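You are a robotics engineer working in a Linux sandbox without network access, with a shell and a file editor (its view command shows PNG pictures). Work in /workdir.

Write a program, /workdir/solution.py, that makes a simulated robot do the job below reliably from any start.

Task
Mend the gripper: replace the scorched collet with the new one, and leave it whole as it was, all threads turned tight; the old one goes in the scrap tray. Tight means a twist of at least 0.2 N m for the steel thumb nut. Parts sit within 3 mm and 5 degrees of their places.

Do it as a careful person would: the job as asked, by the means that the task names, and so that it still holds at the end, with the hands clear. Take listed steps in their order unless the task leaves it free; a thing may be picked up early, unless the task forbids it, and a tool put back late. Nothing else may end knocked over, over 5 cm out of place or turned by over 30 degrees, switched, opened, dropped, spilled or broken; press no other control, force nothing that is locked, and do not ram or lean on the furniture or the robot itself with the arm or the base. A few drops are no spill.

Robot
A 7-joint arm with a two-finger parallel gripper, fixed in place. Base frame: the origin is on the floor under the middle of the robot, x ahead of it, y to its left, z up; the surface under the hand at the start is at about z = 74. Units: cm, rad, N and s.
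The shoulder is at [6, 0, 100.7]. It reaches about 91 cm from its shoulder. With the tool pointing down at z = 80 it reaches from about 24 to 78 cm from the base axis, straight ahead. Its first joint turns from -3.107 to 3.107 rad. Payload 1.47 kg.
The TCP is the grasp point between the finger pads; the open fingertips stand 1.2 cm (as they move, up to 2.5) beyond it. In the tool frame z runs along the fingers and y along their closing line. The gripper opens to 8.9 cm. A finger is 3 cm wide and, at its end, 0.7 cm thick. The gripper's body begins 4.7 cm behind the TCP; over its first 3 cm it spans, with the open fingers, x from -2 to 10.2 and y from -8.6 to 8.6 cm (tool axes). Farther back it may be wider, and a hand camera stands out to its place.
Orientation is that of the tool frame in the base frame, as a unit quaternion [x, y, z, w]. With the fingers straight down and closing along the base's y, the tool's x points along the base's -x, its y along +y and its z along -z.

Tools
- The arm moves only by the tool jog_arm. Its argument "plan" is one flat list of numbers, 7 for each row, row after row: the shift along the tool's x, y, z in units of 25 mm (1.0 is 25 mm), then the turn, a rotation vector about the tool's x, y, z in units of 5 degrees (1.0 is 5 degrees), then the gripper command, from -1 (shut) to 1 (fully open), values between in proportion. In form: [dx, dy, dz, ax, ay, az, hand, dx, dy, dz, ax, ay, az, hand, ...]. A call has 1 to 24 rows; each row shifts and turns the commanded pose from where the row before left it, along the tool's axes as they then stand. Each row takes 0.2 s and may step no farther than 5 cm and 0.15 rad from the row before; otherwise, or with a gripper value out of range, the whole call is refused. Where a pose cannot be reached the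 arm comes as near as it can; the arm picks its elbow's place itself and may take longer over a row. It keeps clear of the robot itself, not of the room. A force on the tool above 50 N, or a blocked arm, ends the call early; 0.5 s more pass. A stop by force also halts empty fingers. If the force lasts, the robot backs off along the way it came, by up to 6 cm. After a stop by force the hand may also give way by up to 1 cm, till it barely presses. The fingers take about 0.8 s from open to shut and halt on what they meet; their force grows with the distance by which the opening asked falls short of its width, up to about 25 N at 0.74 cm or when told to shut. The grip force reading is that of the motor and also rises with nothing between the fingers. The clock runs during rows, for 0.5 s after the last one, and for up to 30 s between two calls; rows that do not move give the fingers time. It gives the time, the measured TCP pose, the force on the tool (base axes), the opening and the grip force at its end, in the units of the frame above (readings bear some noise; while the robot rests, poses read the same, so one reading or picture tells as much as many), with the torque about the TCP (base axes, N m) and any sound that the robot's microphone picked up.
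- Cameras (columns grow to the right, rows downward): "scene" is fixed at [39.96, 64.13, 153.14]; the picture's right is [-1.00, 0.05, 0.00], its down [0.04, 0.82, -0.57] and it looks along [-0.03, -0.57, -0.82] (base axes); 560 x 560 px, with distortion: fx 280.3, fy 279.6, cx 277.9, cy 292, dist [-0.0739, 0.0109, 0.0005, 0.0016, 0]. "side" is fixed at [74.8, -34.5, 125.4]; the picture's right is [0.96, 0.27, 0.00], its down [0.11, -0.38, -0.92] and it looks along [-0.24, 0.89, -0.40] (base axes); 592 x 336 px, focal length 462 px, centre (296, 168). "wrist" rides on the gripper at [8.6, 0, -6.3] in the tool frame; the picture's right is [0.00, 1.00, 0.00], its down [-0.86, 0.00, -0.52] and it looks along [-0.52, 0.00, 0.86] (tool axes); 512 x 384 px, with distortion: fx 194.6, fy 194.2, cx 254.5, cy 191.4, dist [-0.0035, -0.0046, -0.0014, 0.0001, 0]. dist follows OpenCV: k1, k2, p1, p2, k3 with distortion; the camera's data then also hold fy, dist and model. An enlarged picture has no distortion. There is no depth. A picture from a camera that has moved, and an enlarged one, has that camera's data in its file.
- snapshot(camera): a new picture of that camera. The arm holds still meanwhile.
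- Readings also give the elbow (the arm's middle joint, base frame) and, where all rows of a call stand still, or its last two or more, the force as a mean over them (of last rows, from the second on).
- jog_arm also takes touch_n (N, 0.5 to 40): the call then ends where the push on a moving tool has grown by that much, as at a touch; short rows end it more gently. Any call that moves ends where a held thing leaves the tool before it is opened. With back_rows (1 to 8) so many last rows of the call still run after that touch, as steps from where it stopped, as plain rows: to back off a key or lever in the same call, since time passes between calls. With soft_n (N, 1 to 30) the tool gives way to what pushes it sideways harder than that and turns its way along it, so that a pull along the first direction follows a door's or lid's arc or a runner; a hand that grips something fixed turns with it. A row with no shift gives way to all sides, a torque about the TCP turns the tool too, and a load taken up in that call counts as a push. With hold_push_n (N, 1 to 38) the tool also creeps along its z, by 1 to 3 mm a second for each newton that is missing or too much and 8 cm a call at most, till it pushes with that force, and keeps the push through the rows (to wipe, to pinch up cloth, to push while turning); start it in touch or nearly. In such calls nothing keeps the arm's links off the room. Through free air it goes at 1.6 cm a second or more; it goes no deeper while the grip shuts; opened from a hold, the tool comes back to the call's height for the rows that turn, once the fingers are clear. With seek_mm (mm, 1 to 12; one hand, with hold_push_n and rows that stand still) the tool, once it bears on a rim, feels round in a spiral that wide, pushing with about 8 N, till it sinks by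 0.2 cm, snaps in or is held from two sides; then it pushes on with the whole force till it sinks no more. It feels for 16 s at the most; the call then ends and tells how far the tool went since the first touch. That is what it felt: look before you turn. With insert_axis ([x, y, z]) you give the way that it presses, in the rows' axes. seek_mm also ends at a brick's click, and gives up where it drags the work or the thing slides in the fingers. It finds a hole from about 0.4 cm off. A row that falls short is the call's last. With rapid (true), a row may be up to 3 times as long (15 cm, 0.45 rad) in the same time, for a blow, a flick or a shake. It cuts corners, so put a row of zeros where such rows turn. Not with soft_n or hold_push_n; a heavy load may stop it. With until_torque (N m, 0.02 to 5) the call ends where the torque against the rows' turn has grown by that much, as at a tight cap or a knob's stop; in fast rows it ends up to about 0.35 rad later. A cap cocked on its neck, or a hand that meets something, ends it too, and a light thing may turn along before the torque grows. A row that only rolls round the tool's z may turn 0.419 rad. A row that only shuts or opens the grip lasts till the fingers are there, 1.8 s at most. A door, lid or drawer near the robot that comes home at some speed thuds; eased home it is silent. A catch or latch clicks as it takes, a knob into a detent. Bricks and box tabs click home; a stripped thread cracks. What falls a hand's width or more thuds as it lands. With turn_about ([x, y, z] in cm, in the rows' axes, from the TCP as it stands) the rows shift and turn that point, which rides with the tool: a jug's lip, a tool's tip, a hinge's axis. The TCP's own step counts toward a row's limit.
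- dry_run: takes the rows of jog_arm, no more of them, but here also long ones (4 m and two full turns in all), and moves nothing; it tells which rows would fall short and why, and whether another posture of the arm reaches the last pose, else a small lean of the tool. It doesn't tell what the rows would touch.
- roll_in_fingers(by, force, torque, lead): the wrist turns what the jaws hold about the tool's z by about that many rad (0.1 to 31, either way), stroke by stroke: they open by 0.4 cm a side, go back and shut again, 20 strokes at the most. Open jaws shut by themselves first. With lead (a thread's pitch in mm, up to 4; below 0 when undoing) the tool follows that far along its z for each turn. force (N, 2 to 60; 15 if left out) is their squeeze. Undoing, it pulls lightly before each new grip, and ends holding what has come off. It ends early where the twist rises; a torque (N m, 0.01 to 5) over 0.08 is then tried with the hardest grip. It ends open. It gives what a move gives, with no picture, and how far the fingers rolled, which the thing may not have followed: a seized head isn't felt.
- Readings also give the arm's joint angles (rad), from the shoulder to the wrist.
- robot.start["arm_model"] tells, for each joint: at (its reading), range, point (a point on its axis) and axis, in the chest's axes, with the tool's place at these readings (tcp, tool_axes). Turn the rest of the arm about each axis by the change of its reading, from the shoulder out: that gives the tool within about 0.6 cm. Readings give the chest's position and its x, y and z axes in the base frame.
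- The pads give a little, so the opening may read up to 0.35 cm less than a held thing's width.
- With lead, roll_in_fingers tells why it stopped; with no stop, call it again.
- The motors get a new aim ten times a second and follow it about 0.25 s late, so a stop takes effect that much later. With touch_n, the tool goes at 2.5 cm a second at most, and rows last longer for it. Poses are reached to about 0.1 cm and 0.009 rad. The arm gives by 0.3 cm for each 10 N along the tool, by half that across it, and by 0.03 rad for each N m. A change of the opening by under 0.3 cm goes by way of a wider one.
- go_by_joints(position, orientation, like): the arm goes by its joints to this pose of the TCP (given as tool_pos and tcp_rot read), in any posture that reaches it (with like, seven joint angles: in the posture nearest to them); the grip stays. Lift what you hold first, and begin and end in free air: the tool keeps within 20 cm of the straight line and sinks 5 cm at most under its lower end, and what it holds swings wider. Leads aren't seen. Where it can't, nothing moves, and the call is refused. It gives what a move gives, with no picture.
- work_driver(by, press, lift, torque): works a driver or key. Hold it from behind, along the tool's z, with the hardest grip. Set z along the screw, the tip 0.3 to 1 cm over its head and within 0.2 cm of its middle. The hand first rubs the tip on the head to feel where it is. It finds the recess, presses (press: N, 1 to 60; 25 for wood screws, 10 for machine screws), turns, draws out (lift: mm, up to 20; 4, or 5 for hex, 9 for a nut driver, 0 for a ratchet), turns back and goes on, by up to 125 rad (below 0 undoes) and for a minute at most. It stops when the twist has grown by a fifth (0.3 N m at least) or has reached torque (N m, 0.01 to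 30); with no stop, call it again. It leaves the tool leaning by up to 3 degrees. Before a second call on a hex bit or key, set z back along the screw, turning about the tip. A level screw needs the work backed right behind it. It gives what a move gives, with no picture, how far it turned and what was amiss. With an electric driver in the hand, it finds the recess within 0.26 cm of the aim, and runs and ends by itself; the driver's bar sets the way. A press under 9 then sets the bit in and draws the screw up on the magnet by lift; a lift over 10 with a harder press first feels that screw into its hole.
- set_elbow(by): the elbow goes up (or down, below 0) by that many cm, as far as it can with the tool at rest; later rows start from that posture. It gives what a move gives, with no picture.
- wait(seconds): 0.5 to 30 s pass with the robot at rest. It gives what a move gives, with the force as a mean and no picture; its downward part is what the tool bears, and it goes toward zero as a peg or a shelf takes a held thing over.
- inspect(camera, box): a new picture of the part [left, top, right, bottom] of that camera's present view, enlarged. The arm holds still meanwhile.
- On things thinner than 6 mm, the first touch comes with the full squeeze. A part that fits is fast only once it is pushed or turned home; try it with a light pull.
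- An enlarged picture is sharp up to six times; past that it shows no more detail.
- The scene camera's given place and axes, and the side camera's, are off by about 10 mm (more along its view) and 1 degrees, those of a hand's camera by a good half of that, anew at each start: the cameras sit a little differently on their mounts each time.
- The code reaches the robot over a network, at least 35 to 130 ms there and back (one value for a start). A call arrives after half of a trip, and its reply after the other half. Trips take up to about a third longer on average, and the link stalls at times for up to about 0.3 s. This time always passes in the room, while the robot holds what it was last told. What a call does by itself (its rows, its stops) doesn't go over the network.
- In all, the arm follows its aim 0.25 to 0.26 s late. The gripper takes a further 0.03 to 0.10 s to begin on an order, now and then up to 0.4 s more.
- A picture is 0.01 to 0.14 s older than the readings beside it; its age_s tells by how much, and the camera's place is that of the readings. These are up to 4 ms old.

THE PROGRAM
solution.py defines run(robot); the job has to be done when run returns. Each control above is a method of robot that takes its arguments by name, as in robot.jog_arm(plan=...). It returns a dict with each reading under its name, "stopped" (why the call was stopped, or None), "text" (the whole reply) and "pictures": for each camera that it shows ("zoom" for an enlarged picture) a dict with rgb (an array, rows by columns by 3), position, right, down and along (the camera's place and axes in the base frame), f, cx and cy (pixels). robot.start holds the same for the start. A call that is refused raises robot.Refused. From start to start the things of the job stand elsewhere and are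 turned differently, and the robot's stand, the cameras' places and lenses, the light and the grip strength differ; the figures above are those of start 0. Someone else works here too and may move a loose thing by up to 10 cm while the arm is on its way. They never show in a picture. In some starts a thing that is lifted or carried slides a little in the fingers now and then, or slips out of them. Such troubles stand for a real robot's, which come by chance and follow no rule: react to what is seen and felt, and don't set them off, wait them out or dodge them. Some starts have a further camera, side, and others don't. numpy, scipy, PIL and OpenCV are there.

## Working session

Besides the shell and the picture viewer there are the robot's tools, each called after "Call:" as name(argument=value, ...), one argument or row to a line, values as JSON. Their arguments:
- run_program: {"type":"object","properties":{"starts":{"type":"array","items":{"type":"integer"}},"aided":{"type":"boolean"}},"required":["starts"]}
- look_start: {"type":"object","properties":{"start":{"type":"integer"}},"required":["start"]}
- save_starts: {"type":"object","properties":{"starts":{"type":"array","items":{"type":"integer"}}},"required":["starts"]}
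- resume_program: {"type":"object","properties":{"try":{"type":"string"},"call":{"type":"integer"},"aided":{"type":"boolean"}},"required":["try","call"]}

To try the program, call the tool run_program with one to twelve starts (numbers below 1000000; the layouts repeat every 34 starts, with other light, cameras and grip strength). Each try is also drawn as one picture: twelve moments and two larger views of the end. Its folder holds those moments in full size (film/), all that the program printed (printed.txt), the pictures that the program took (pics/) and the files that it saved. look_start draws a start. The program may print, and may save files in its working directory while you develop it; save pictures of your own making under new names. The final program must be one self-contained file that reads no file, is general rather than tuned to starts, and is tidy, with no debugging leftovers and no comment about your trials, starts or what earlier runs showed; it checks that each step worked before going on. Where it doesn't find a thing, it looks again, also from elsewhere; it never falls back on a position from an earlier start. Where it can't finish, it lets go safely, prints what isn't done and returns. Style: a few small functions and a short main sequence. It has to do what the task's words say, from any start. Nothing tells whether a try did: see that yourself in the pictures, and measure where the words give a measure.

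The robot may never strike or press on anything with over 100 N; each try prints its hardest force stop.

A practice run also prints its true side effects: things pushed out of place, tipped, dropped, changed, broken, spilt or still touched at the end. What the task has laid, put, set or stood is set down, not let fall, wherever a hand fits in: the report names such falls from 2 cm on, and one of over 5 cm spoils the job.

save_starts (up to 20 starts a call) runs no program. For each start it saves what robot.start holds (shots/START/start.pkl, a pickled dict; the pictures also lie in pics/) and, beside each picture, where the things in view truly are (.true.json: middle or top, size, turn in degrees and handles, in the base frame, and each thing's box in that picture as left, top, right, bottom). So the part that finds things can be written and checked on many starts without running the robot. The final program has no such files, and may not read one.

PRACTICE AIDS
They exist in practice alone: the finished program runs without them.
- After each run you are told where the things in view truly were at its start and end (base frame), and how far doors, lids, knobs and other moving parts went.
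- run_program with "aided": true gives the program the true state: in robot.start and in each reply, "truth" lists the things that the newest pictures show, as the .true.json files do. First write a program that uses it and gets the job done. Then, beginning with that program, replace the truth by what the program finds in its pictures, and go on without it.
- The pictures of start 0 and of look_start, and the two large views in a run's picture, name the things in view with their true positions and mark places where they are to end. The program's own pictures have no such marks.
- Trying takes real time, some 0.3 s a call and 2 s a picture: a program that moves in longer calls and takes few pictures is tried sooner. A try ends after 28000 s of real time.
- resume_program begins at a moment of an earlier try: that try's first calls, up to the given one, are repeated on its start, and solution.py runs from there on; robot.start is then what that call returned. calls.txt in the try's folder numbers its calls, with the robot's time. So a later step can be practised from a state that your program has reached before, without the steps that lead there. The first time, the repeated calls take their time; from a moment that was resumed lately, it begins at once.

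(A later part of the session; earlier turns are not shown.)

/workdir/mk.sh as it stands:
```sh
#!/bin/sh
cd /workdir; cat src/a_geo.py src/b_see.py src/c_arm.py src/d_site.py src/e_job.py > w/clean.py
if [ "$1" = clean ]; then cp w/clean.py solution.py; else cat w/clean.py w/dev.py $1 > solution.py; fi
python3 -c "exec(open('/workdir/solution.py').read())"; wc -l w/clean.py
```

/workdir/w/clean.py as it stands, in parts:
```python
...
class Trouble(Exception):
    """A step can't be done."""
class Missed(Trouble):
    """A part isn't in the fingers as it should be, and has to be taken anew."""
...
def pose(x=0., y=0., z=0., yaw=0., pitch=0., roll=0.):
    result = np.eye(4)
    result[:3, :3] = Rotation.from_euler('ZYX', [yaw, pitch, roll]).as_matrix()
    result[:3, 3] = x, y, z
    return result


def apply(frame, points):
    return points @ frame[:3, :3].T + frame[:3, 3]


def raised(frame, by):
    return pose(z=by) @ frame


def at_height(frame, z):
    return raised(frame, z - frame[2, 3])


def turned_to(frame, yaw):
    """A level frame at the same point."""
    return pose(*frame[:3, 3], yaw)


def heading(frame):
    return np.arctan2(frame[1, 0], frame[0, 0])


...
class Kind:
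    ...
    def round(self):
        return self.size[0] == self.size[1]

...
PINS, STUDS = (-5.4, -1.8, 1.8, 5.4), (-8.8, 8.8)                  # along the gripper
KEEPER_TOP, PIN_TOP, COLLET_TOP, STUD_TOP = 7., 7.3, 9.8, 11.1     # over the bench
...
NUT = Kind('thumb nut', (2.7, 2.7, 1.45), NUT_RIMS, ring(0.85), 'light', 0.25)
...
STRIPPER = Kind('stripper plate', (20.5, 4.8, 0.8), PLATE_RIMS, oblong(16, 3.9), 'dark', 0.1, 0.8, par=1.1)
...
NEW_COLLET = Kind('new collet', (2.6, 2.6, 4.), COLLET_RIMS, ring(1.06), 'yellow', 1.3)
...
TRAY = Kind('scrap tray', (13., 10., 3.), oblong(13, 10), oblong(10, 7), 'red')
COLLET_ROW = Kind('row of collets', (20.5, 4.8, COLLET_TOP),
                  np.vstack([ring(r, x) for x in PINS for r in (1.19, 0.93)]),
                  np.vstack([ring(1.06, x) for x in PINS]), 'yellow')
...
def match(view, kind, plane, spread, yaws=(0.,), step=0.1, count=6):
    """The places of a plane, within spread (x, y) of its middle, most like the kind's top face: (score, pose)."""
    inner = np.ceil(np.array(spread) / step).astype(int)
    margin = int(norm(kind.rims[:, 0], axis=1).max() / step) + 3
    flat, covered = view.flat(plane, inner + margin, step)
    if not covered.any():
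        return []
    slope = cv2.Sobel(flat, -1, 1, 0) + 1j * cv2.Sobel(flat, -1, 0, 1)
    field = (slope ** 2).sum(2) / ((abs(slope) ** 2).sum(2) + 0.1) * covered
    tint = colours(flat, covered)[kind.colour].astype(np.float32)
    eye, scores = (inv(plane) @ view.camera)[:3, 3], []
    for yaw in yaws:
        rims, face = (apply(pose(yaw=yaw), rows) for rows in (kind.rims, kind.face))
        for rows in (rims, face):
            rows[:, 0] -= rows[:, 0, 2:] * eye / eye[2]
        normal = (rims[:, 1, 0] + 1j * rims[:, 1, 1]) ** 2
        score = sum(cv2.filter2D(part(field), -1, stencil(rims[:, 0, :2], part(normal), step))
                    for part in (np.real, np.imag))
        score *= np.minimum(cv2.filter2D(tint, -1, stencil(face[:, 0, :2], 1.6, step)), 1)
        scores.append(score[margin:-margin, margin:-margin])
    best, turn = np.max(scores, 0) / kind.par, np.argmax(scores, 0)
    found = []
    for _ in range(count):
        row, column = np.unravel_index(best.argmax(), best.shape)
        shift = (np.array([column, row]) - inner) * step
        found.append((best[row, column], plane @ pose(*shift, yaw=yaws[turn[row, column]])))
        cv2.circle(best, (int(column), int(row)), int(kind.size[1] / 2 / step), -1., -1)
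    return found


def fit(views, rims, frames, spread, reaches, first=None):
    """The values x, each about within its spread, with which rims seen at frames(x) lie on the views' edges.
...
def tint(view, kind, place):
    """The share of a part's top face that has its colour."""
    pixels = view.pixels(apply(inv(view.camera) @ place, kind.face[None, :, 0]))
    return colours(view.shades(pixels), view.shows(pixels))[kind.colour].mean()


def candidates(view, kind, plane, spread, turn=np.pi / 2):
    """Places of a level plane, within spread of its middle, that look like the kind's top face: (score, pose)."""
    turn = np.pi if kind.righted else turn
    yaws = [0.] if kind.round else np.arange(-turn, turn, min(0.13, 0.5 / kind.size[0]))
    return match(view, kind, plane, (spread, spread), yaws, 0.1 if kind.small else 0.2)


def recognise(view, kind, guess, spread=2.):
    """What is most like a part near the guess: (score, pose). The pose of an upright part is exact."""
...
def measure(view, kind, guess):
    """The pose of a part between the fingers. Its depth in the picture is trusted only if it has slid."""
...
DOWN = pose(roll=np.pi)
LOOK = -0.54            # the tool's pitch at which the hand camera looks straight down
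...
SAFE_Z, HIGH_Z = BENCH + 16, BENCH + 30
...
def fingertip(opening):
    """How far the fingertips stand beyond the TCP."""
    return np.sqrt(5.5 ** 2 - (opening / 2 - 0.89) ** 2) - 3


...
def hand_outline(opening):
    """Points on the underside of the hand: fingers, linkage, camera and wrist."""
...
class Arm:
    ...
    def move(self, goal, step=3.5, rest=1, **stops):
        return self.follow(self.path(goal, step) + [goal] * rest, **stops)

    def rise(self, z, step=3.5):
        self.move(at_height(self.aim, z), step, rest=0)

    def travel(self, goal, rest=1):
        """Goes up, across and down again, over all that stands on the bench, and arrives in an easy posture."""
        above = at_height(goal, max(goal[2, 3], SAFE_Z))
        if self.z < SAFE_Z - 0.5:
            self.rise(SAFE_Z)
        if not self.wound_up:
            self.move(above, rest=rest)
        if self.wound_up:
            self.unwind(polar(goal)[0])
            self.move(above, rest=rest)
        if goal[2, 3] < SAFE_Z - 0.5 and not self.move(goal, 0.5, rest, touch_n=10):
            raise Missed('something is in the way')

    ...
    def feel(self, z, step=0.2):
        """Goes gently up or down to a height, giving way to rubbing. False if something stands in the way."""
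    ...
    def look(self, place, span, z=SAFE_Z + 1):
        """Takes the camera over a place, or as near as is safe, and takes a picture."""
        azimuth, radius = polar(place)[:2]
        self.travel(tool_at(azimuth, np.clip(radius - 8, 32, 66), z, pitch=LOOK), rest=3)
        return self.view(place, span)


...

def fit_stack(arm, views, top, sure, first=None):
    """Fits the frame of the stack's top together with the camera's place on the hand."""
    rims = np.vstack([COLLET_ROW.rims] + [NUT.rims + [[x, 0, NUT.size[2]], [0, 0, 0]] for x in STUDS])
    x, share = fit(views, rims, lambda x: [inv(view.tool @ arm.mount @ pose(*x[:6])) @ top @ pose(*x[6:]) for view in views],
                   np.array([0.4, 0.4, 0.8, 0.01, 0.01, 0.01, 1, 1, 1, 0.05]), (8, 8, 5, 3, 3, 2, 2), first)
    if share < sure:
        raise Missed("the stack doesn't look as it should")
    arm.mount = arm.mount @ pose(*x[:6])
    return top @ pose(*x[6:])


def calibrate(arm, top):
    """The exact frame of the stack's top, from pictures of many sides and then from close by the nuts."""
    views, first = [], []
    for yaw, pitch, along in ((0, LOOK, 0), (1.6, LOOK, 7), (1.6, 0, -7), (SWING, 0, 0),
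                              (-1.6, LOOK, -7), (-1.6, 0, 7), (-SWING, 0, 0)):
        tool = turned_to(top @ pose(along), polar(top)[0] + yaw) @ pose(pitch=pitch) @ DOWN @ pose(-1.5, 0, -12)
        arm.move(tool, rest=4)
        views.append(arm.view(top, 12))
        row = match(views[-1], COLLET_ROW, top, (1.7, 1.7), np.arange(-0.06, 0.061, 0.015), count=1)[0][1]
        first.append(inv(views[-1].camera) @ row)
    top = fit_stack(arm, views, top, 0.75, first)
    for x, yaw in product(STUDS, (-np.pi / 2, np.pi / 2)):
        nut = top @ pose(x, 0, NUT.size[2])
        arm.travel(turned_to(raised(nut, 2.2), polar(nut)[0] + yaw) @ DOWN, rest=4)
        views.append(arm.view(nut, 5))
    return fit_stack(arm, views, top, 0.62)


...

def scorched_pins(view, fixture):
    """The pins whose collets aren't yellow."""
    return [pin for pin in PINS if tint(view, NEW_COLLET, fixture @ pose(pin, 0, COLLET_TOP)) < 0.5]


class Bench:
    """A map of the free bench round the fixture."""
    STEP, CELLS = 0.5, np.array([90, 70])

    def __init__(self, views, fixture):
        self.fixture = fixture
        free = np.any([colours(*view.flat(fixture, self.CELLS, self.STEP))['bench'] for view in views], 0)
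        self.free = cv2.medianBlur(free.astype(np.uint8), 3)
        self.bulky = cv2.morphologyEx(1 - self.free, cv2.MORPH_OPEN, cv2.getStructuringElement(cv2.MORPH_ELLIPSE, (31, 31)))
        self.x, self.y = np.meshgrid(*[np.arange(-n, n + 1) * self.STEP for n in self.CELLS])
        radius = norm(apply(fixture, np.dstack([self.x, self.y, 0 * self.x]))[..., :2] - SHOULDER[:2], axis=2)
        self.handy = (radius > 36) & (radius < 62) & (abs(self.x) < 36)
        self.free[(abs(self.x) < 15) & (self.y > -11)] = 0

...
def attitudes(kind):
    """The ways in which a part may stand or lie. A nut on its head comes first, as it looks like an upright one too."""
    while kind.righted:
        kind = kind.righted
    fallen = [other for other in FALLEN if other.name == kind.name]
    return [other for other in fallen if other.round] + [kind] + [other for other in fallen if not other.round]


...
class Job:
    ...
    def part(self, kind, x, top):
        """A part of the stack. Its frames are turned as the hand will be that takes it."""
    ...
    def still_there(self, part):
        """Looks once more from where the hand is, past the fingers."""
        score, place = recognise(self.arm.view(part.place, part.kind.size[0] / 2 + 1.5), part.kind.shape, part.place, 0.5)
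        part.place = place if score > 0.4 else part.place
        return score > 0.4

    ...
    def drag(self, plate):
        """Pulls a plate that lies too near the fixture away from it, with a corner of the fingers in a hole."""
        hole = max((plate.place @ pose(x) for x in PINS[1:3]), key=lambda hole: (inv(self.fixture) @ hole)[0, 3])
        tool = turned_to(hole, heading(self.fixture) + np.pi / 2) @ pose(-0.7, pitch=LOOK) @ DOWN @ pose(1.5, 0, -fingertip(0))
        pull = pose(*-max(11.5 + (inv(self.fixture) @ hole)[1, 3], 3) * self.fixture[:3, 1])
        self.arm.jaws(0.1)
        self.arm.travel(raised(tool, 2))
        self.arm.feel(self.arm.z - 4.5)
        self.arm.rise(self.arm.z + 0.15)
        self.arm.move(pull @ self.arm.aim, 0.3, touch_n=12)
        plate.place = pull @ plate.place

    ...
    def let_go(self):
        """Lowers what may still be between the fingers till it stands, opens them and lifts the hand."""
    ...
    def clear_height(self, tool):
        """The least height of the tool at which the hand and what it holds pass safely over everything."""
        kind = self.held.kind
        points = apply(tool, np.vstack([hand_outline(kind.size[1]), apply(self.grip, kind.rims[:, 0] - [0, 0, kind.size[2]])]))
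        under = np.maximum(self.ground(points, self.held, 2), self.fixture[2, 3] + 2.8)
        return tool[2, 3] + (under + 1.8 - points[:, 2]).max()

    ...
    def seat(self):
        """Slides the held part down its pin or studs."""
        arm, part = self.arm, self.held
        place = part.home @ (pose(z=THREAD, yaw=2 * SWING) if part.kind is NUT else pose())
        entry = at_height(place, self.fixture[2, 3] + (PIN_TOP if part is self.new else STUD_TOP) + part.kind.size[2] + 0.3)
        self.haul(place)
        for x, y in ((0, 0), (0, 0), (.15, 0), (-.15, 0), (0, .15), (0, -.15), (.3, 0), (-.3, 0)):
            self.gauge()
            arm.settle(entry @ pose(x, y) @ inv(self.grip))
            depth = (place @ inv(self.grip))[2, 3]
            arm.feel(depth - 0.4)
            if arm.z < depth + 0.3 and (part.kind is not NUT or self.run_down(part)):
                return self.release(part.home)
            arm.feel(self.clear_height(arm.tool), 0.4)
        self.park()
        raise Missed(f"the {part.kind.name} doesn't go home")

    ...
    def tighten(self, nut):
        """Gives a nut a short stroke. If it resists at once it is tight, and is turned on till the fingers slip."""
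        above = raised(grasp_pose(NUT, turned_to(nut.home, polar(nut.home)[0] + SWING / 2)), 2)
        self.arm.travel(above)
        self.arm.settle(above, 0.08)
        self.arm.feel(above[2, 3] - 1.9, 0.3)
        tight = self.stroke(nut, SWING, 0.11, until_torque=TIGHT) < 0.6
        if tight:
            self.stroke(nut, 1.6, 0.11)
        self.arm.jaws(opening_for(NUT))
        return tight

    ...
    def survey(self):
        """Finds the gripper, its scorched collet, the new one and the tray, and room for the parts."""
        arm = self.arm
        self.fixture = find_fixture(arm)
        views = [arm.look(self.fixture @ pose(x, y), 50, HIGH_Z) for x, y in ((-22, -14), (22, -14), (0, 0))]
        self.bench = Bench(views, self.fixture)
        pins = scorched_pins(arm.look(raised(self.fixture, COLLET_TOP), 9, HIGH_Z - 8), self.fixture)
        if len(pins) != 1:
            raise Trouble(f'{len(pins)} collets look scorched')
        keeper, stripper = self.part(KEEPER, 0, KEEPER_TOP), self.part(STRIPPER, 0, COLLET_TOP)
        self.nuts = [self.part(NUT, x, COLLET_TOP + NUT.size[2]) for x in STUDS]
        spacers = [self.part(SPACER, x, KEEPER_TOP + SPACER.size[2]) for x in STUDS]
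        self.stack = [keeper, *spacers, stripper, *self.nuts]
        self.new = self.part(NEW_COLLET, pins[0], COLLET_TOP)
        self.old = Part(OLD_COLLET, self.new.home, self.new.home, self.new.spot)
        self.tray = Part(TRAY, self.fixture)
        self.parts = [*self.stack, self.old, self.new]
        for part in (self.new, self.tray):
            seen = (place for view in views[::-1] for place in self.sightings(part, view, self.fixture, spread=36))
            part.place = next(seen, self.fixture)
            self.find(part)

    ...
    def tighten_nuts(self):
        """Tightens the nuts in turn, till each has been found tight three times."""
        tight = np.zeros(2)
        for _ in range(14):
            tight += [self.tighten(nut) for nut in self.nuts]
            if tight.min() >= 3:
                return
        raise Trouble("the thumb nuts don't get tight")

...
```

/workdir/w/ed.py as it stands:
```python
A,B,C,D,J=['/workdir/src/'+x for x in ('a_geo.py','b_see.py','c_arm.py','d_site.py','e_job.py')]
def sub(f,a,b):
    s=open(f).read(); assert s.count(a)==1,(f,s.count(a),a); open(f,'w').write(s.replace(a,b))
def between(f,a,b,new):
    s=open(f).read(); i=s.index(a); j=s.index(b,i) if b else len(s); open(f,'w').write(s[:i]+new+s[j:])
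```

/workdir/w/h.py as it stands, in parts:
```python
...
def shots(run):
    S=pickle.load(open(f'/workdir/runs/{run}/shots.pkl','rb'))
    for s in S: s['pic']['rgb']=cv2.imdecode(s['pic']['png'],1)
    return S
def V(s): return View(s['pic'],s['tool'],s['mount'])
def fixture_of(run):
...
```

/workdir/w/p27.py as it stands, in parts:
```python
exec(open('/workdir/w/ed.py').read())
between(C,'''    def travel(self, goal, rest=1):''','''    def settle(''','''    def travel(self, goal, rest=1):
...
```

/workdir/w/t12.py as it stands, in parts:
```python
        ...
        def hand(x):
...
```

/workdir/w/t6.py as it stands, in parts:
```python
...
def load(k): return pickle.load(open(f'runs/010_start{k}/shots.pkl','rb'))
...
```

```bash
cd /workdir && cat > w/p28.py <<'E'
exec(open('/workdir/w/ed.py').read())
sub(C,'''        if self.z < SAFE_Z - 0.5:
            self.rise(SAFE_Z)
        if not self.wound_up:
            self.move(above, rest=rest)
''','''        if not self.wound_up:
            if self.z < SAFE_Z - 0.5:
                self.rise(SAFE_Z)
            self.move(above, rest=rest)
''')
between(D,"def fit_stack(","def calibrate(",'''def fit_stack(arm, views, top, sure, first=None):
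    """Fits the frame of the stack's top together with the camera's place on the hand."""
    def frames(x):
        return [inv(view.tool @ arm.mount @ pose(*x[:6])) @ top @ pose(*x[6:]) for view in views]

    rims = np.vstack([COLLET_ROW.rims] + [NUT.rims + [[x, 0, NUT.size[2]], [0, 0, 0]] for x in STUDS])
    spread = np.array([0.4, 0.4, 0.8, 0.01, 0.01, 0.01, 1, 1, 1, 0.05])
    change, share = fit(views, rims, frames, spread, (8, 8, 5, 3, 3, 2, 2), first)
    if share < sure:
        raise Missed("the stack doesn't look as it should")
    arm.mount = arm.mount @ pose(*change[:6])
    return top @ pose(*change[6:])


''')
between(D,"def scorched_pins(","class Bench",'''def find_scorched(arm, fixture):
    """The pin of the one collet that isn't yellow."""
    for along in (0, -5, 5):
        view = arm.look(fixture @ pose(along, 0, COLLET_TOP), 9 + abs(along), HIGH_Z - 8)
        pins = [pin for pin in PINS if tint(view, NEW_COLLET, fixture @ pose(pin, 0, COLLET_TOP)) < 0.5]
        if len(pins) == 1:
            return pins[0]
    raise Trouble("the scorched collet can't be told from the others")


''')
sub(D,'''        self.bulky = cv2.morphologyEx(1 - self.free, cv2.MORPH_OPEN, cv2.getStructuringElement(cv2.MORPH_ELLIPSE, (31, 31)))
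''','''        disc = cv2.getStructuringElement(cv2.MORPH_ELLIPSE, (31, 31))
        self.bulky = cv2.morphologyEx(1 - self.free, cv2.MORPH_OPEN, disc)
''')
sub(J,'''        pins = scorched_pins(arm.look(raised(self.fixture, COLLET_TOP), 9, HIGH_Z - 8), self.fixture)
        if len(pins) != 1:
            raise Trouble(f'{len(pins)} collets look scorched')
''','')
sub(J,"self.part(NEW_COLLET, pins[0], COLLET_TOP)","self.part(NEW_COLLET, find_scorched(arm, self.fixture), COLLET_TOP)")
sub(J,'''        score, place = recognise(self.arm.view(part.place, part.kind.size[0] / 2 + 1.5), part.kind.shape, part.place, 0.5)
''','''        view = self.arm.view(part.place, part.kind.size[0] / 2 + 1.5)
        score, place = recognise(view, part.kind.shape, part.place, 0.5)
''')
sub(J,'''        tool = turned_to(hole, heading(self.fixture) + np.pi / 2) @ pose(-0.7, pitch=LOOK) @ DOWN @ pose(1.5, 0, -fingertip(0))
''','''        corner = turned_to(hole, heading(self.fixture) + np.pi / 2) @ pose(-0.7, pitch=LOOK) @ DOWN
''')
sub(J,"self.arm.travel(raised(tool, 2))","self.arm.travel(raised(corner @ pose(1.5, 0, -fingertip(0)), 2))")
sub(J,'''        points = apply(tool, np.vstack([hand_outline(kind.size[1]), apply(self.grip, kind.rims[:, 0] - [0, 0, kind.size[2]])]))
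''','''        foot = apply(self.grip, kind.rims[:, 0] - [0, 0, kind.size[2]])
        points = apply(tool, np.vstack([hand_outline(kind.size[1]), foot]))
''')
sub(J,'''        entry = at_height(place, self.fixture[2, 3] + (PIN_TOP if part is self.new else STUD_TOP) + part.kind.size[2] + 0.3)
''','''        tip = self.fixture[2, 3] + (PIN_TOP if part is self.new else STUD_TOP)
        entry = at_height(place, tip + part.kind.size[2] + 0.3)
''')
sub(J,'''        self.arm.feel(above[2, 3] - 1.9, 0.3)
''','''        if not self.arm.feel(above[2, 3] - 1.9, 0.3):
            raise Missed('something is in the way at a thumb nut')
''')
between(J,"        tight = np.zeros(2)\n","        raise Trouble(\"the thumb nuts don't",'''        tight = dict.fromkeys(self.nuts, 0)
        for nut in self.nuts * 14:
            try:
                tight[nut] += self.tighten(nut)
            except Missed:
                self.let_go()
            if min(tight.values()) >= 3:
                return
''')
E
python3 w/p28.py && ./mk.sh; awk 'length>120{print FILENAME": "FNR": "length}' src/*.py; python3 - <<'E'
import pickle,glob
print({(tuple(pickle.load(open(f,'rb'))['chest position']),round(pickle.load(open(f,'rb'))['arm_model']['point'][0][0],1)) for f in glob.glob('/workdir/shots/*/start.pkl')}, len(glob.glob('/workdir/shots/*/start.pkl')))
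E
python3 -m pyflakes w/clean.py; grep -h "^ calibrate" runs/026*/log.txt | cut -c1-120
```

```text
1071 w/clean.py
{((0.0, -0.0, 100.7), 6.0), ((0.01, -0.01, 100.71), 6.0), ((-0.01, -0.01, 100.7), 6.0), ((0.01, 0.01, 100.69), 6.0), ((0.0, 0.0, 100.69), 6.0), ((0.01, 0.01, 100.7), 6.0), ((0.01, -0.0, 100.7), 6.0), ((-0.0, 0.01, 100.7), 6.0), ((0.0, 0.01, 100.73), 6.0), ((-0.01, -0.01, 100.69), 6.0), ((-0.01, 0.02, 100.7), 6.0), ((-0.01, 0.0, 100.71), 6.0), ((0.02, 0.01, 100.7), 6.0), ((-0.02, -0.0, 100.72), 6.0), ((0.02, -0.0, 100.71), 6.0), ((0.01, -0.01, 100.69), 6.0), ((0.0, -0.01, 100.71), 6.0), ((0.01, -0.01, 100.7), 6.0), ((0.0, 0.01, 100.69), 6.0), ((-0.02, -0.01, 100.7), 6.0), ((0.0, 0.02, 100.71), 6.0), ((0.0, -0.01, 100.7), 6.0), ((0.02, 0.01, 100.69), 6.0), ((-0.0, 0.02, 100.7), 6.0), ((0.01, -0.0, 100.71), 6.0), ((-0.01, 0.01, 100.69), 6.0)} 40
 calibrate [63.85 28.78 83.8 ][-44.9   0.    0. ] -> [63.99 28.64 83.8 ][-45.   0.   0.] truth [([64.0, 28.6, 83.4], -45
 calibrate [ 60.15 -15.13  83.8 ][-89.   0.   0.] -> [ 60.5  -15.    83.82][-90.   0.   0.] truth [([60.5, -15.0, 83.4],
 calibrate [63.36 28.42 83.8 ][-44.8   0.    0. ] -> [63.99 28.64 83.76][-45.   0.   0.] truth [([64.0, 28.6, 83.4], -45
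 calibrate [ 60.23 -24.94  83.8 ][-89.9   0.    0. ] -> [ 60.51 -24.97  83.81][-89.9   0.    0. ] truth [([60.5, -25.0, 
 calibrate [60.62 32.38 83.8 ][-46.4   0.    0. ] -> [60.46 32.17 83.81][-45.   0.   0.] truth [([60.5, 32.2, 83.4], -45
 calibrate [61.12 -9.45 83.8 ][-90.5   0.    0. ] -> [ 60.5 -10.   83.8][-90.   0.   0.] truth [([60.5, -10.0, 83.4], -9
 calibrate [57.39 42.81 83.8 ][-43.3   0.    0. ] -> [56.93 42.78 83.83][-45.   0.   0.] truth [([56.9, 42.8, 83.4], -45
 calibrate [ 60.63 -18.99  83.8 ][-90.3   0.    0. ] -> [ 60.49 -20.    83.82][-90.   0.   0.] truth [([60.5, -20.0, 83.
 calibrate [ 60.94 -30.72  83.8 ][-88.7   0.    0. ] -> [ 60.51 -29.98  83.82][-89.9   0.    0. ] truth [([60.5, -30.0, 
 calibrate [64.35 28.51 83.8 ][-45.3   0.    0. ] -> [63.98 28.64 83.87][-45.   0.   0.] truth [([64.0, 28.6, 83.4], -45
 calibrate [60.04 39.15 83.8 ][-46.2   0.    0. ] -> [60.45 39.25 83.84][-45.   0.   0.] truth [([60.5, 39.2, 83.4], -45
 calibrate [56.71 36.19 83.8 ][-44.4   0.    0. ] -> [56.93 35.71 83.8 ][-45.   0.   0.] truth [([56.9, 35.7, 83.4], -45
python3.13: No module named pyflakes
```

Call:
run_program(
  starts=[148,149,150,151,152,153,154,155,156,157,158,159],
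  aided=true,
)

```text
start 148: the simulator could not run this start; take another

start 149: the simulator could not run this start; take another

start 150: the simulator could not run this start; take another

start 151: the simulator could not run this start; take another

start 152: the simulator could not run this start; take another

start 153: the simulator could not run this start; take another

start 154: the simulator could not run this start; take another

start 155: the simulator could not run this start; take another

start 156: the simulator could not run this start; take another

start 157: the simulator could not run this start; take another

start 158: the simulator could not run this start; take another

start 159: the simulator could not run this start; take another
```

```bash
cd /workdir; ls -la runs | tail -16; ls -la runs/027* 2>/dev/null | head -30; df -h /workdir /tmp; du -sh runs; free -g; python3 -c "
import importlib.util as u; s=u.spec_from_file_location('solution','/workdir/solution.py'); m=u.module_from_spec(s); import sys; sys.modules['solution']=m; s.loader.exec_module(m); print('imports ok', m.run)"
```

```text
drwxr-xr-x   4 agent agent 4096 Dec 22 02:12 026_start110
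drwxr-xr-x   4 agent agent 4096 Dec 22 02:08 026_start111
drwxr-xr-x   4 agent agent 4096 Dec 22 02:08 026_start112
drwxr-xr-x   4 agent agent 4096 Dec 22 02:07 026_start113
drwxr-xr-x   4 agent agent 4096 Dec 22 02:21 027_start148
drwxr-xr-x   4 agent agent 4096 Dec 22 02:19 027_start149
drwxr-xr-x   4 agent agent 4096 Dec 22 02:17 027_start150
drwxr-xr-x   4 agent agent 4096 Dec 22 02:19 027_start151
drwxr-xr-x   4 agent agent 4096 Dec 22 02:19 027_start152
drwxr-xr-x   4 agent agent 4096 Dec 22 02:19 027_start153
drwxr-xr-x   4 agent agent 4096 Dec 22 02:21 027_start154
drwxr-xr-x   4 agent agent 4096 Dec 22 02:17 027_start155
drwxr-xr-x   4 agent agent 4096 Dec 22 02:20 027_start156
drwxr-xr-x   4 agent agent 4096 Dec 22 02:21 027_start157
drwxr-xr-x   4 agent agent 4096 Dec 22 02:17 027_start158
drwxr-xr-x   4 agent agent 4096 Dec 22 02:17 027_start159
runs/027_start148:
total 76
drwxr-xr-x   4 agent agent  4096 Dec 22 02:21 .
drwxr-xr-x 132 agent agent  4096 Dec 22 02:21 ..
drwxr-xr-x   2 agent agent  4096 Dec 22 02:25 .link
-rw-r--r--   1 agent agent  2538 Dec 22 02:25 log.txt
drwxr-xr-x   2 agent agent  4096 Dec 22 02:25 pics
-rw-r--r--   1 agent agent     0 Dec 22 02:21 printed.txt
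-rw-r--r--   1 agent agent 56768 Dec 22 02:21 solution.py

runs/027_start149:
total 84
drwxr-xr-x   4 agent agent  4096 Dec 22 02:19 .
drwxr-xr-x 132 agent agent  4096 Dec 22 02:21 ..
drwxr-xr-x   2 agent agent  4096 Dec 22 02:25 .link
-rw-r--r--   1 agent agent 10830 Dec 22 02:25 log.txt
drwxr-xr-x   2 agent agent  4096 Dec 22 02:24 pics
-rw-r--r--   1 agent agent     0 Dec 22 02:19 printed.txt
-rw-r--r--   1 agent agent 56768 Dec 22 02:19 solution.py

runs/027_start150:
total 96
drwxr-xr-x   4 agent agent  4096 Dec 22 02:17 .
drwxr-xr-x 132 agent agent  4096 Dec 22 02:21 ..
drwxr-xr-x   2 agent agent  4096 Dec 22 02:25 .link
-rw-r--r--   1 agent agent 17366 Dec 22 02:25 log.txt
drwxr-xr-x   2 agent agent  4096 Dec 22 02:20 pics
-rw-r--r--   1 agent agent     0 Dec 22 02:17 printed.txt
-rw-r--r--   1 agent agent 56768 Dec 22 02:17 solution.py

Filesystem      Size  Used Avail Use% Mounted on
/dev/vda        252G  4.8G   77G   6% /
/dev/vda        252G  4.8G   77G   6% /
3.3G	runs
               total        used        free      shared  buff/cache   available
Mem:               3           0           3           0           0           3
Swap:              0           0           0
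imports ok <function run at 0x7f9b1cb0d120>
```

```bash
cd /workdir && for r in runs/027*; do echo "== $r $(wc -l < $r/log.txt) $(stat -c %y $r/log.txt | cut -c12-19) $(ls -la $r/.link | tail -n +4 | awk '{print $NF}' | tr '\n' ' ')"; tail -2 $r/log.txt | cut -c1-200; done; ps aux | head -20; nproc; dmesg 2>/dev/null | tail -5; for r in runs/026*; do echo $r $(stat -c %y $r/solution.py | cut -c12-19) $(stat -c %y $r/log.txt | cut -c12-19); done
```

```text
== runs/027_start148 26 02:25:19 answer0 answer1 answer10 answer11 answer12 answer13 answer14 answer15 answer16 answer17 answer18 answer19 answer2 answer20 answer21 answer22 answer3 answer4 answer5 answer6 answer7 answer8 answer9 call1 call10 call11 call12 call13 call14 call15 call16 call17 call18 call19 call2 call20 call21 call22 call23 call3 call4 call5 call6 call7 call8 call9 pid up 
   shot 8 [96, 37, 418, 279]
     fit   frames    -> [0.391, -0.344, -0.527, 0.011, -0.003, -0.005, 0.443, 0.133, 0.024, -0.031] 0.94 (0.2s)
== runs/027_start149 100 02:25:17 answer0 answer1 answer10 answer11 answer12 answer13 answer14 answer15 answer16 answer17 answer18 answer19 answer2 answer20 answer21 answer22 answer23 answer24 answer25 answer26 answer27 answer28 answer29 answer3 answer30 answer31 answer32 answer33 answer34 answer35 answer36 answer37 answer38 answer39 answer4 answer40 answer41 answer42 answer43 answer44 answer45 answer46 answer47 answer48 answer49 answer5 answer50 answer51 answer52 answer53 answer54 answer55 answer56 answer57 answer58 answer59 answer6 answer60 answer61 answer62 answer7 answer8 answer9 call1 call10 call11 call12 call13 call14 call15 call16 call17 call18 call19 call2 call20 call21 call22 call23 call24 call25 call26 call27 call28 call29 call3 call30 call31 call32 call33 call34 call35 call36 call37 call38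 call39 call4 call40 call41 call42 call43 call44 call45 call46 call47 call48 call49 call5 call50 call51 call52 call53 call54 call55 call56 call57 call58 call59 call6 call60 call61 call62 call63 call7 call8 call9 pid up 
     . 164.3 [ 60.47 -23.78  86.55][-160.8   -0.2   -0.2] aim [0.03 0.   0.02] F [0.1, -0.3, -0.2] Tz 0.0 w 4.13 0.0 q3 -0.56 q5 0.351 q7 2.178 ez 122.77 
   feel 86.57270507812505 0.3 -> True z 86.55 (0.0s)
== runs/027_start150 143 02:25:18 answer0 answer1 answer10 answer11 answer12 answer13 answer14 answer15 answer16 answer17 answer18 answer19 answer2 answer20 answer21 answer22 answer23 answer24 answer25 answer26 answer27 answer28 answer29 answer3 answer30 answer31 answer32 answer33 answer34 answer35 answer36 answer37 answer38 answer39 answer4 answer40 answer41 answer42 answer43 answer44 answer45 answer46 answer47 answer48 answer49 answer5 answer50 answer51 answer52 answer53 answer54 answer55 answer56 answer57 answer58 answer59 answer6 answer60 answer61 answer62 answer63 answer64 answer65 answer66 answer67 answer68 answer69 answer7 answer70 answer71 answer72 answer73 answer74 answer75 answer76 answer77 answer78 answer79 answer8 answer80 answer81 answer82 answer83 answer84 answer85 answer86 answer87 answer88 answer89 answer9 answer90 answer91 answer92 answer93 call1 call10 call11 call12 call13 call14 call15 call16 call17 call18 call19 call2 call20 call21 call22 call23 call24 call25 call26 call27 call28 call29 call3 call30 call31 call32 call33 call34 call35 call36 call37 call38 call39 call4 call40 call41 call42 call43 call44 call45 call46 call47 call48 call49 call5 call50 call51 call52 call53 call54 call55 call56 call57 call58 call59 call6 call60 call61 call62 call63 call64 call65 call66 call67 call68 call69 call7 call70 call71 call72 call73 call74 call75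 call76 call77 call78 call79 call8 call80 call81 call82 call83 call84 call85 call86 call87 call88 call89 call9 call90 call91 call92 call93 call94 pid up 
     . 213.5 [70.19 22.46 87.01][-118.4    0.3    0. ] aim [ 0.03 -0.04 -0.08] F [0.3, 0.1, 0.8] Tz 0.01 w 4.12 0.1 q3 -0.251 q5 0.206 q7 2.309 ez 115.93 
   settle [70.22 22.42 86.93][-118.3    0.     0. ] 0.1 -> off [-0.03  0.04  0.08] (0.0s)
== runs/027_start151 112 02:25:18 answer0 answer1 answer10 answer11 answer12 answer13 answer14 answer15 answer16 answer17 answer18 answer19 answer2 answer20 answer21 answer22 answer23 answer24 answer25 answer26 answer27 answer28 answer29 answer3 answer30 answer31 answer32 answer33 answer34 answer35 answer36 answer37 answer38 answer39 answer4 answer40 answer41 answer42 answer43 answer44 answer45 answer46 answer47 answer48 answer49 answer5 answer50 answer51 answer52 answer53 answer54 answer55 answer56 answer57 answer58 answer59 answer6 answer60 answer61 answer62 answer63 answer64 answer65 answer66 answer67 answer68 answer69 answer7 answer70 answer71 answer8 answer9 call1 call10 call11 call12 call13 call14 call15 call16 call17 call18 call19 call2 call20 call21 call22 call23 call24 call25 call26 call27 call28 call29 call3 call30 call31 call32 call33 call34 call35 call36 call37 call38 call39 call4 call40 call41 call42 call43 call44 call45 call46 call47 call48 call49 call5 call50 call51 call52 call53 call54 call55 call56 call57 call58 call59 call6 call60 call61 call62 call63 call64 call65 call66 call67 call68 call69 call7 call70 call71 call72 call8 call9 pid up 
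     . 172.3 [63.22 36.55 86.7 ][170.2   0.1   0.2] aim [0. 0. 0.] F [0.4, -1.0, -2.2] Tz 0.0 w 2.69 23.9 q3 0.763 q5 -0.639 q7 -2.131 ez 113.73 {'stopped': "stopped in row 5: touch; the commanded pos
     . 173.5 [63.22 36.55 86.7 ][170.2   0.1   0.2] aim [0. 0. 0.] F [0.0, -0.1, -0.3] Tz 0.01 w 4.11 0.0 q3 0.763 q5 -0.639 q7 -2.131 ez 113.73 
== runs/027_start152 95 02:25:25 answer0 answer1 answer10 answer11 answer12 answer13 answer14 answer15 answer16 answer17 answer18 answer19 answer2 answer20 answer21 answer22 answer23 answer24 answer25 answer26 answer27 answer28 answer29 answer3 answer30 answer31 answer32 answer33 answer34 answer35 answer36 answer37 answer38 answer39 answer4 answer40 answer41 answer42 answer43 answer44 answer45 answer46 answer47 answer48 answer49 answer5 answer50 answer51 answer52 answer53 answer54 answer55 answer56 answer57 answer58 answer59 answer6 answer60 answer61 answer62 answer63 answer64 answer7 answer8 answer9 call1 call10 call11 call12 call13 call14 call15 call16 call17 call18 call19 call2 call20 call21 call22 call23 call24 call25 call26 call27 call28 call29 call3 call30 call31 call32 call33 call34 call35 call36 call37 call38 call39 call4 call40 call41 call42 call43 call44 call45 call46 call47 call48 call49 call5 call50 call51 call52 call53 call54 call55 call56 call57 call58 call59 call6 call60 call61 call62 call63 call64 call65 call7 call8 call9 pid up 
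  sightings scrap tray [ 60.5  -19.97  74.01][-90.   0.   0.] -> ['[60.7   4.43 77.01][-94.1   0.    0. ]'] (9.7s)
 FIND 153.8 scrap tray
== runs/027_start153 106 02:25:18 answer0 answer1 answer10 answer11 answer12 answer13 answer14 answer15 answer16 answer17 answer18 answer19 answer2 answer20 answer21 answer22 answer23 answer24 answer25 answer26 answer27 answer28 answer29 answer3 answer30 answer31 answer32 answer33 answer34 answer35 answer36 answer37 answer38 answer39 answer4 answer40 answer41 answer42 answer43 answer44 answer45 answer46 answer47 answer48 answer49 answer5 answer50 answer51 answer52 answer53 answer54 answer55 answer56 answer57 answer58 answer59 answer6 answer60 answer61 answer62 answer63 answer64 answer65 answer66 answer7 answer8 answer9 call1 call10 call11 call12 call13 call14 call15 call16 call17 call18 call19 call2 call20 call21 call22 call23 call24 call25 call26 call27 call28 call29 call3 call30 call31 call32 call33 call34 call35 call36 call37 call38 call39 call4 call40 call41 call42 call43 call44 call45 call46 call47 call48 call49 call5 call50 call51 call52 call53 call54 call55 call56 call57 call58 call59 call6 call60 call61 call62 call63 call64 call65 call66 call67 call7 call8 call9 pid up 
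   settle [ 60.51 -23.78  86.57][-161.1    0.    -0. ] 0.1 -> off [0.   0.04 0.02] (0.0s)
     . 161.3 [ 60.51 -23.77  86.59][-161.     0.1   -0.1] aim [-0.   -0.01 -0.02] F [-0.2, 0.4, -0.3] Tz 0.03 w 2.64 27.8 q3 0.232 q5 -0.134 q7 2.484 ez 123.35 
== runs/027_start154 27 02:25:16 answer0 answer1 answer10 answer11 answer12 answer13 answer14 answer15 answer16 answer17 answer18 answer19 answer2 answer20 answer21 answer22 answer23 answer3 answer4 answer5 answer6 answer7 answer8 answer9 call1 call10 call11 call12 call13 call14 call15 call16 call17 call18 call19 call2 call20 call21 call22 call23 call24 call3 call4 call5 call6 call7 call8 call9 pid up 
     fit   frames    -> [-0.259, 0.2, 0.142, -0.002, 0.002, -0.004, -0.259, -0.39, -0.0, -0.023] 0.92 (0.2s)
     . 50.2 [54.2  38.51 90.12][-51.4   0.3  -0.1] aim [ 0.03 -0.13 -0.12] F [-0.1, -0.1, 0.0] Tz 0.04 w 8.9 0.0 q3 0.093 q5 -0.049 q7 1.602 ez 122.97 
== runs/027_start155 138 02:25:17 answer0 answer1 answer10 answer11 answer12 answer13 answer14 answer15 answer16 answer17 answer18 answer19 answer2 answer20 answer21 answer22 answer23 answer24 answer25 answer26 answer27 answer28 answer29 answer3 answer30 answer31 answer32 answer33 answer34 answer35 answer36 answer37 answer38 answer39 answer4 answer40 answer41 answer42 answer43 answer44 answer45 answer46 answer47 answer48 answer49 answer5 answer50 answer51 answer52 answer53 answer54 answer55 answer56 answer57 answer58 answer59 answer6 answer60 answer61 answer62 answer63 answer64 answer65 answer66 answer67 answer68 answer69 answer7 answer70 answer71 answer72 answer73 answer74 answer75 answer76 answer77 answer78 answer79 answer8 answer80 answer81 answer82 answer83 answer84 answer85 answer86 answer87 answer88 answer89 answer9 answer90 answer91 call1 call10 call11 call12 call13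 call14 call15 call16 call17 call18 call19 call2 call20 call21 call22 call23 call24 call25 call26 call27 call28 call29 call3 call30 call31 call32 call33 call34 call35 call36 call37 call38 call39 call4 call40 call41 call42 call43 call44 call45 call46 call47 call48 call49 call5 call50 call51 call52 call53 call54 call55 call56 call57 call58 call59 call6 call60 call61 call62 call63 call64 call65 call66 call67 call68 call69 call7 call70 call71 call72 call73 call74 call75 call76 call77 call78 call79 call8 call80 call81 call82 call83 call84 call85 call86 call87 call88 call89 call9 call90 call91 call92 pid up 
   settle [33.8  60.49 86.77][-72.2   0.   -0. ] 0.1 -> off [-0.02  0.04  0.01] (0.0s)
     . 209.9 [33.8  60.53 86.77][-72.3  -0.1   0.1] aim [-0.   -0.04  0.  ] F [0.0, 0.2, 0.8] Tz -0.01 w 2.63 28.1 q3 0.061 q5 -0.049 q7 2.426 ez 117.77 
== runs/027_start156 32 02:25:17 answer0 answer1 answer10 answer11 answer12 answer13 answer14 answer15 answer16 answer17 answer18 answer19 answer2 answer20 answer21 answer22 answer23 answer24 answer25 answer26 answer27 answer3 answer4 answer5 answer6 answer7 answer8 answer9 call1 call10 call11 call12 call13 call14 call15 call16 call17 call18 call19 call2 call20 call21 call22 call23 call24 call25 call26 call27 call28 call3 call4 call5 call6 call7 call8 call9 pid up 
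     . 54.8 [60.23 -6.36 90.08][-96.3   0.2  -0. ] aim [ 0.28  0.16 -0.08] F [-0.4, -0.8, -0.1] Tz 0.02 w 8.87 0.0 q3 -0.447 q5 0.178 q7 1.443 ez 126.78 
     . 57.3 [60.49 -6.17 87.45][-96.3   0.2  -0. ] aim [ 0.02 -0.03  0.03] F [-0.3, -0.6, -0.4] Tz -0.01 w 8.87 0.0 q3 -0.433 q5 0.201 q7 1.433 ez 125.88 
== runs/027_start157 24 02:25:16 answer0 answer1 answer10 answer11 answer12 answer13 answer14 answer15 answer16 answer17 answer18 answer19 answer2 answer20 answer3 answer4 answer5 answer6 answer7 answer8 answer9 call1 call10 call11 call12 call13 call14 call15 call16 call17 call18 call19 call2 call20 call21 call3 call4 call5 call6 call7 call8 call9 pid up 
     . 43.3 [31.61 60.99 95.81][-154.2    0.1    0.1] aim [ 0.22  0.08 -0.01] F [0.1, 0.3, -0.3] Tz 0.02 w 8.85 0.0 q3 0.742 q5 -0.534 q7 -2.189 ez 117.27 
   shot 6 [96, 39, 416, 279]
== runs/027_start158 139 02:25:15 answer0 answer1 answer10 answer11 answer12 answer13 answer14 answer15 answer16 answer17 answer18 answer19 answer2 answer20 answer21 answer22 answer23 answer24 answer25 answer26 answer27 answer28 answer29 answer3 answer30 answer31 answer32 answer33 answer34 answer35 answer36 answer37 answer38 answer39 answer4 answer40 answer41 answer42 answer43 answer44 answer45 answer46 answer47 answer48 answer49 answer5 answer50 answer51 answer52 answer53 answer54 answer55 answer56 answer57 answer58 answer59 answer6 answer60 answer61 answer62 answer63 answer64 answer65 answer66 answer67 answer68 answer69 answer7 answer70 answer71 answer72 answer73 answer74 answer75 answer76 answer77 answer78 answer79 answer8 answer80 answer81 answer82 answer83 answer84 answer85 answer86 answer87 answer88 answer89 answer9 answer90 answer91 call1 call10 call11 call12 call13 call14 call15 call16 call17 call18 call19 call2 call20 call21 call22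 call23 call24 call25 call26 call27 call28 call29 call3 call30 call31 call32 call33 call34 call35 call36 call37 call38 call39 call4 call40 call41 call42 call43 call44 call45 call46 call47 call48 call49 call5 call50 call51 call52 call53 call54 call55 call56 call57 call58 call59 call6 call60 call61 call62 call63 call64 call65 call66 call67 call68 call69 call7 call70 call71 call72 call73 call74 call75 call76 call77 call78 call79 call8 call80 call81 call82 call83 call84 call85 call86 call87 call88 call89 call9 call90 call91 call92 pid up 
     . 216.1 [70.22 29.49 86.88][162.1   0.   -0. ] aim [0. 0. 0.] F [-0.8, -0.2, 0.1] Tz 0.01 w 2.68 28.2 q3 0.405 q5 -0.361 q7 -2.281 ez 110.69 {'stopped': "stopped in row 5: touch; the commanded po
     . 217.3 [70.23 29.49 86.89][162.1   0.1  -0. ] aim [-0.01  0.   -0.01] F [0.2, 0.6, -0.3] Tz 0.01 w 4.1 0.0 q3 0.405 q5 -0.361 q7 -2.281 ez 110.69 
== runs/027_start159 142 02:25:16 answer0 answer1 answer10 answer11 answer12 answer13 answer14 answer15 answer16 answer17 answer18 answer19 answer2 answer20 answer21 answer22 answer23 answer24 answer25 answer26 answer27 answer28 answer29 answer3 answer30 answer31 answer32 answer33 answer34 answer35 answer36 answer37 answer38 answer39 answer4 answer40 answer41 answer42 answer43 answer44 answer45 answer46 answer47 answer48 answer49 answer5 answer50 answer51 answer52 answer53 answer54 answer55 answer56 answer57 answer58 answer59 answer6 answer60 answer61 answer62 answer63 answer64 answer65 answer66 answer67 answer68 answer69 answer7 answer70 answer71 answer72 answer73 answer74 answer75 answer76 answer77 answer78 answer79 answer8 answer80 answer81 answer82 answer83 answer84 answer85 answer86 answer87 answer88 answer89 answer9 answer90 answer91 answer92 answer93 answer94 call1 call10 call11 call12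 call13 call14 call15 call16 call17 call18 call19 call2 call20 call21 call22 call23 call24 call25 call26 call27 call28 call29 call3 call30 call31 call32 call33 call34 call35 call36 call37 call38 call39 call4 call40 call41 call42 call43 call44 call45 call46 call47 call48 call49 call5 call50 call51 call52 call53 call54 call55 call56 call57 call58 call59 call6 call60 call61 call62 call63 call64 call65 call66 call67 call68 call69 call7 call70 call71 call72 call73 call74 call75 call76 call77 call78 call79 call8 call80 call81 call82 call83 call84 call85 call86 call87 call88 call89 call9 call90 call91 call92 call93 call94 call95 pid up 
     . 220.8 [ 60.48 -28.77  86.9 ][-165.4    0.2    0.1] aim [ 0.03  0.   -0.1 ] F [0.2, 0.1, 0.1] Tz 0.0 w 4.19 0.1 q3 0.567 q5 -0.38 q7 2.625 ez 121.28 
   settle [ 60.51 -28.77  86.8 ][-165.3    0.    -0. ] 0.1 -> off [-0.03 -0.    0.1 ] (0.0s)
USER       PID %CPU %MEM    VSZ   RSS TTY      STAT START   TIME COMMAND
root         1  0.8  0.3  68936 14120 ?        S<Ll Dec21   4:28 /process_api --firecracker-init --addr 0.0.0.0:2024 --max-ws-buffer-size 32768 --block-local-connections --log-vsock-port 5002 --control-vsock-port 5001 --listen-vsock-port 2024 --tcp-readiness-only --auth-required
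root         2  0.0  0.0      0     0 ?        S    Dec21   0:00 [kthreadd]
root         3  0.0  0.0      0     0 ?        S    Dec21   0:00 [pool_workqueue_release]
root         4  0.0  0.0      0     0 ?        I<   Dec21   0:00 [kworker/R-rcu_gp]
root         5  0.0  0.0      0     0 ?        I<   Dec21   0:00 [kworker/R-sync_wq]
root         6  0.0  0.0      0     0 ?        I<   Dec21   0:00 [kworker/R-kvfree_rcu_reclaim]
root         7  0.0  0.0      0     0 ?        I<   Dec21   0:00 [kworker/R-slub_flushwq]
root         8  0.0  0.0      0     0 ?        I<   Dec21   0:00 [kworker/R-netns]
root        13  0.0  0.0      0     0 ?        I<   Dec21   0:00 [kworker/R-mm_percpu_wq]
root        14  0.0  0.0      0     0 ?        S    Dec21   0:00 [ksoftirqd/0]
root        15  0.0  0.0      0     0 ?        I    Dec21   0:07 [rcu_preempt]
root        16  0.0  0.0      0     0 ?        S    Dec21   0:00 [rcu_exp_par_gp_kthread_worker/0]
root        17  0.0  0.0      0     0 ?        S    Dec21   0:00 [rcu_exp_gp_kthread_worker]
root        18  0.0  0.0      0     0 ?        S    Dec21   0:00 [migration/0]
root        19  0.0  0.0      0     0 ?        I<   Dec21   0:00 [kworker/R-vmap_drain]
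root        20  0.0  0.0      0     0 ?        I<   Dec21   0:00 [kworker/R-vmap_drain_helpers]
root        21  0.0  0.0      0     0 ?        S    Dec21   0:00 [cpuhp/0]
root        22  0.0  0.0      0     0 ?        S    Dec21   0:00 [cpuhp/1]
root        23  0.0  0.0      0     0 ?        S    Dec21   0:01 [migration/1]
2
runs/026_start102 01:48:36 02:08:16
runs/026_start103 01:48:40 02:10:22
runs/026_start104 01:47:53 02:08:00
runs/026_start105 01:46:58 02:07:21
runs/026_start106 01:47:54 02:07:42
runs/026_start107 01:48:38 02:07:57
runs/026_start108 01:46:54 02:05:02
runs/026_start109 01:48:40 02:08:24
runs/026_start110 01:46:52 02:10:13
runs/026_start111 01:47:50 02:07:34
runs/026_start112 01:47:45 02:08:07
runs/026_start113 01:46:59 02:06:45
```

```bash
cd /workdir && pgrep -af python | head; cat > w/e11.py <<'E'
exec(open('/workdir/w/h.py').read())
import resource
S=shots('026_start113'); F=fixture_of('026_start113')
i=[k for k,s in enumerate(S) if s['tag']=='look<survey'][2]; v=V(S[i]); del S
print('before MB',resource.getrusage(0).ru_maxrss/1e3)
for kind in attitudes(NEW_COLLET)+[TRAY]:
    t=time.process_time(); r=candidates(v,kind,raised(F,kind.size[2]),36)
    print(kind.name,'%.1fs'%(time.process_time()-t),resource.getrusage(0).ru_maxrss/1e3,['%.3f %s %.2f'%(a,b[:3,3],heading(b)) for a,b in r[:3]])
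E
python3 w/e11.py
```

```text
before MB 132.284
new collet 0.6s 138.668 ['0.954 [59.05 34.86 78.  ] -0.79', '0.916 [62.09 31.82 78.  ] -0.79', '0.903 [84.51 26.38 78.  ] -0.79']
new collet 15.0s 457.776 ['0.543 [59.26 34.79 75.45] 0.57', '0.537 [83.38 26.52 75.45] -0.18', '0.534 [52.76 41.58 75.45] -2.18']
scrap tray 9.5s 457.776 ['0.880 [46.32 54.24 77.  ] -0.86', '0.352 [49.72 50.56 77.  ] -0.89', '0.221 [44.77 49.29 77.  ] -2.16']
```

```bash
cd /workdir && cat > w/p29.py <<'E'
exec(open('/workdir/w/ed.py').read())
sub(B,'''    eye, scores = (inv(plane) @ view.camera)[:3, 3], []
''','''    eye = (inv(plane) @ view.camera)[:3, 3]
    best, turn = np.full((2, *2 * inner[::-1] + 1), -1.)
''')
sub(B,'''        scores.append(score[margin:-margin, margin:-margin])
    best, turn = np.max(scores, 0) / kind.par, np.argmax(scores, 0)
''','''        score = score[margin:-margin, margin:-margin] / kind.par
        best, turn = np.maximum(best, score), np.where(score > best, yaw, turn)
''')
sub(B,"yaw=yaws[turn[row, column]]","yaw=turn[row, column]")
E
python3 w/p29.py && ./mk.sh && python3 w/e11.py; rm -rf runs/027_*; cat > w/t4.py <<'E'
exec(open('/workdir/w/h.py').read())
S=shots('026_start113'); F=fixture_of('026_start113')
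for s in S:
    if s['tag'].startswith('gauge'):
        v=V(s)
        for kind in (NUT,STRIPPER): print(kind.name,(inv(s['place'])@measure(v,kind.shape,s['place']))[:3,3],end=' ')
        print()
E
python3 w/t4.py
```

```text
1072 w/clean.py
before MB 132.488
new collet 0.8s 140.7 ['0.954 [59.05 34.86 78.  ] -0.79', '0.916 [62.09 31.82 78.  ] -0.79', '0.903 [84.51 26.38 78.  ] -0.79']
new collet 14.5s 149.92 ['0.543 [59.26 34.79 75.45] 0.57', '0.537 [83.38 26.52 75.45] -0.18', '0.534 [52.76 41.58 75.45] -2.18']
scrap tray 9.8s 149.92 ['0.880 [46.32 54.24 77.  ] -0.86', '0.352 [49.72 50.56 77.  ] -0.89', '0.221 [44.77 49.29 77.  ] -2.16']
thumb nut [-0.97  0.06 -0.75] stripper plate [-0.06  0.01  0.  ] 
thumb nut [ 0.71  0.02 -0.58] stripper plate [-0.01  0.02 -0.  ] 
thumb nut [ 0.08  0.   -0.  ] stripper plate [-0.03 -0.    0.  ] 
thumb nut [ 0.06 -0.   -0.  ] stripper plate [-0.03 -0.01 -0.  ] 
thumb nut [-1.19 -0.02  0.14] stripper plate [ 0.02  0.02 -0.  ] 
thumb nut [0.01 0.01 0.  ] stripper plate [-0.01  0.04  0.  ] 
thumb nut [-0.02 -0.   -0.  ] stripper plate [-0.03  0.04  0.  ] 
```

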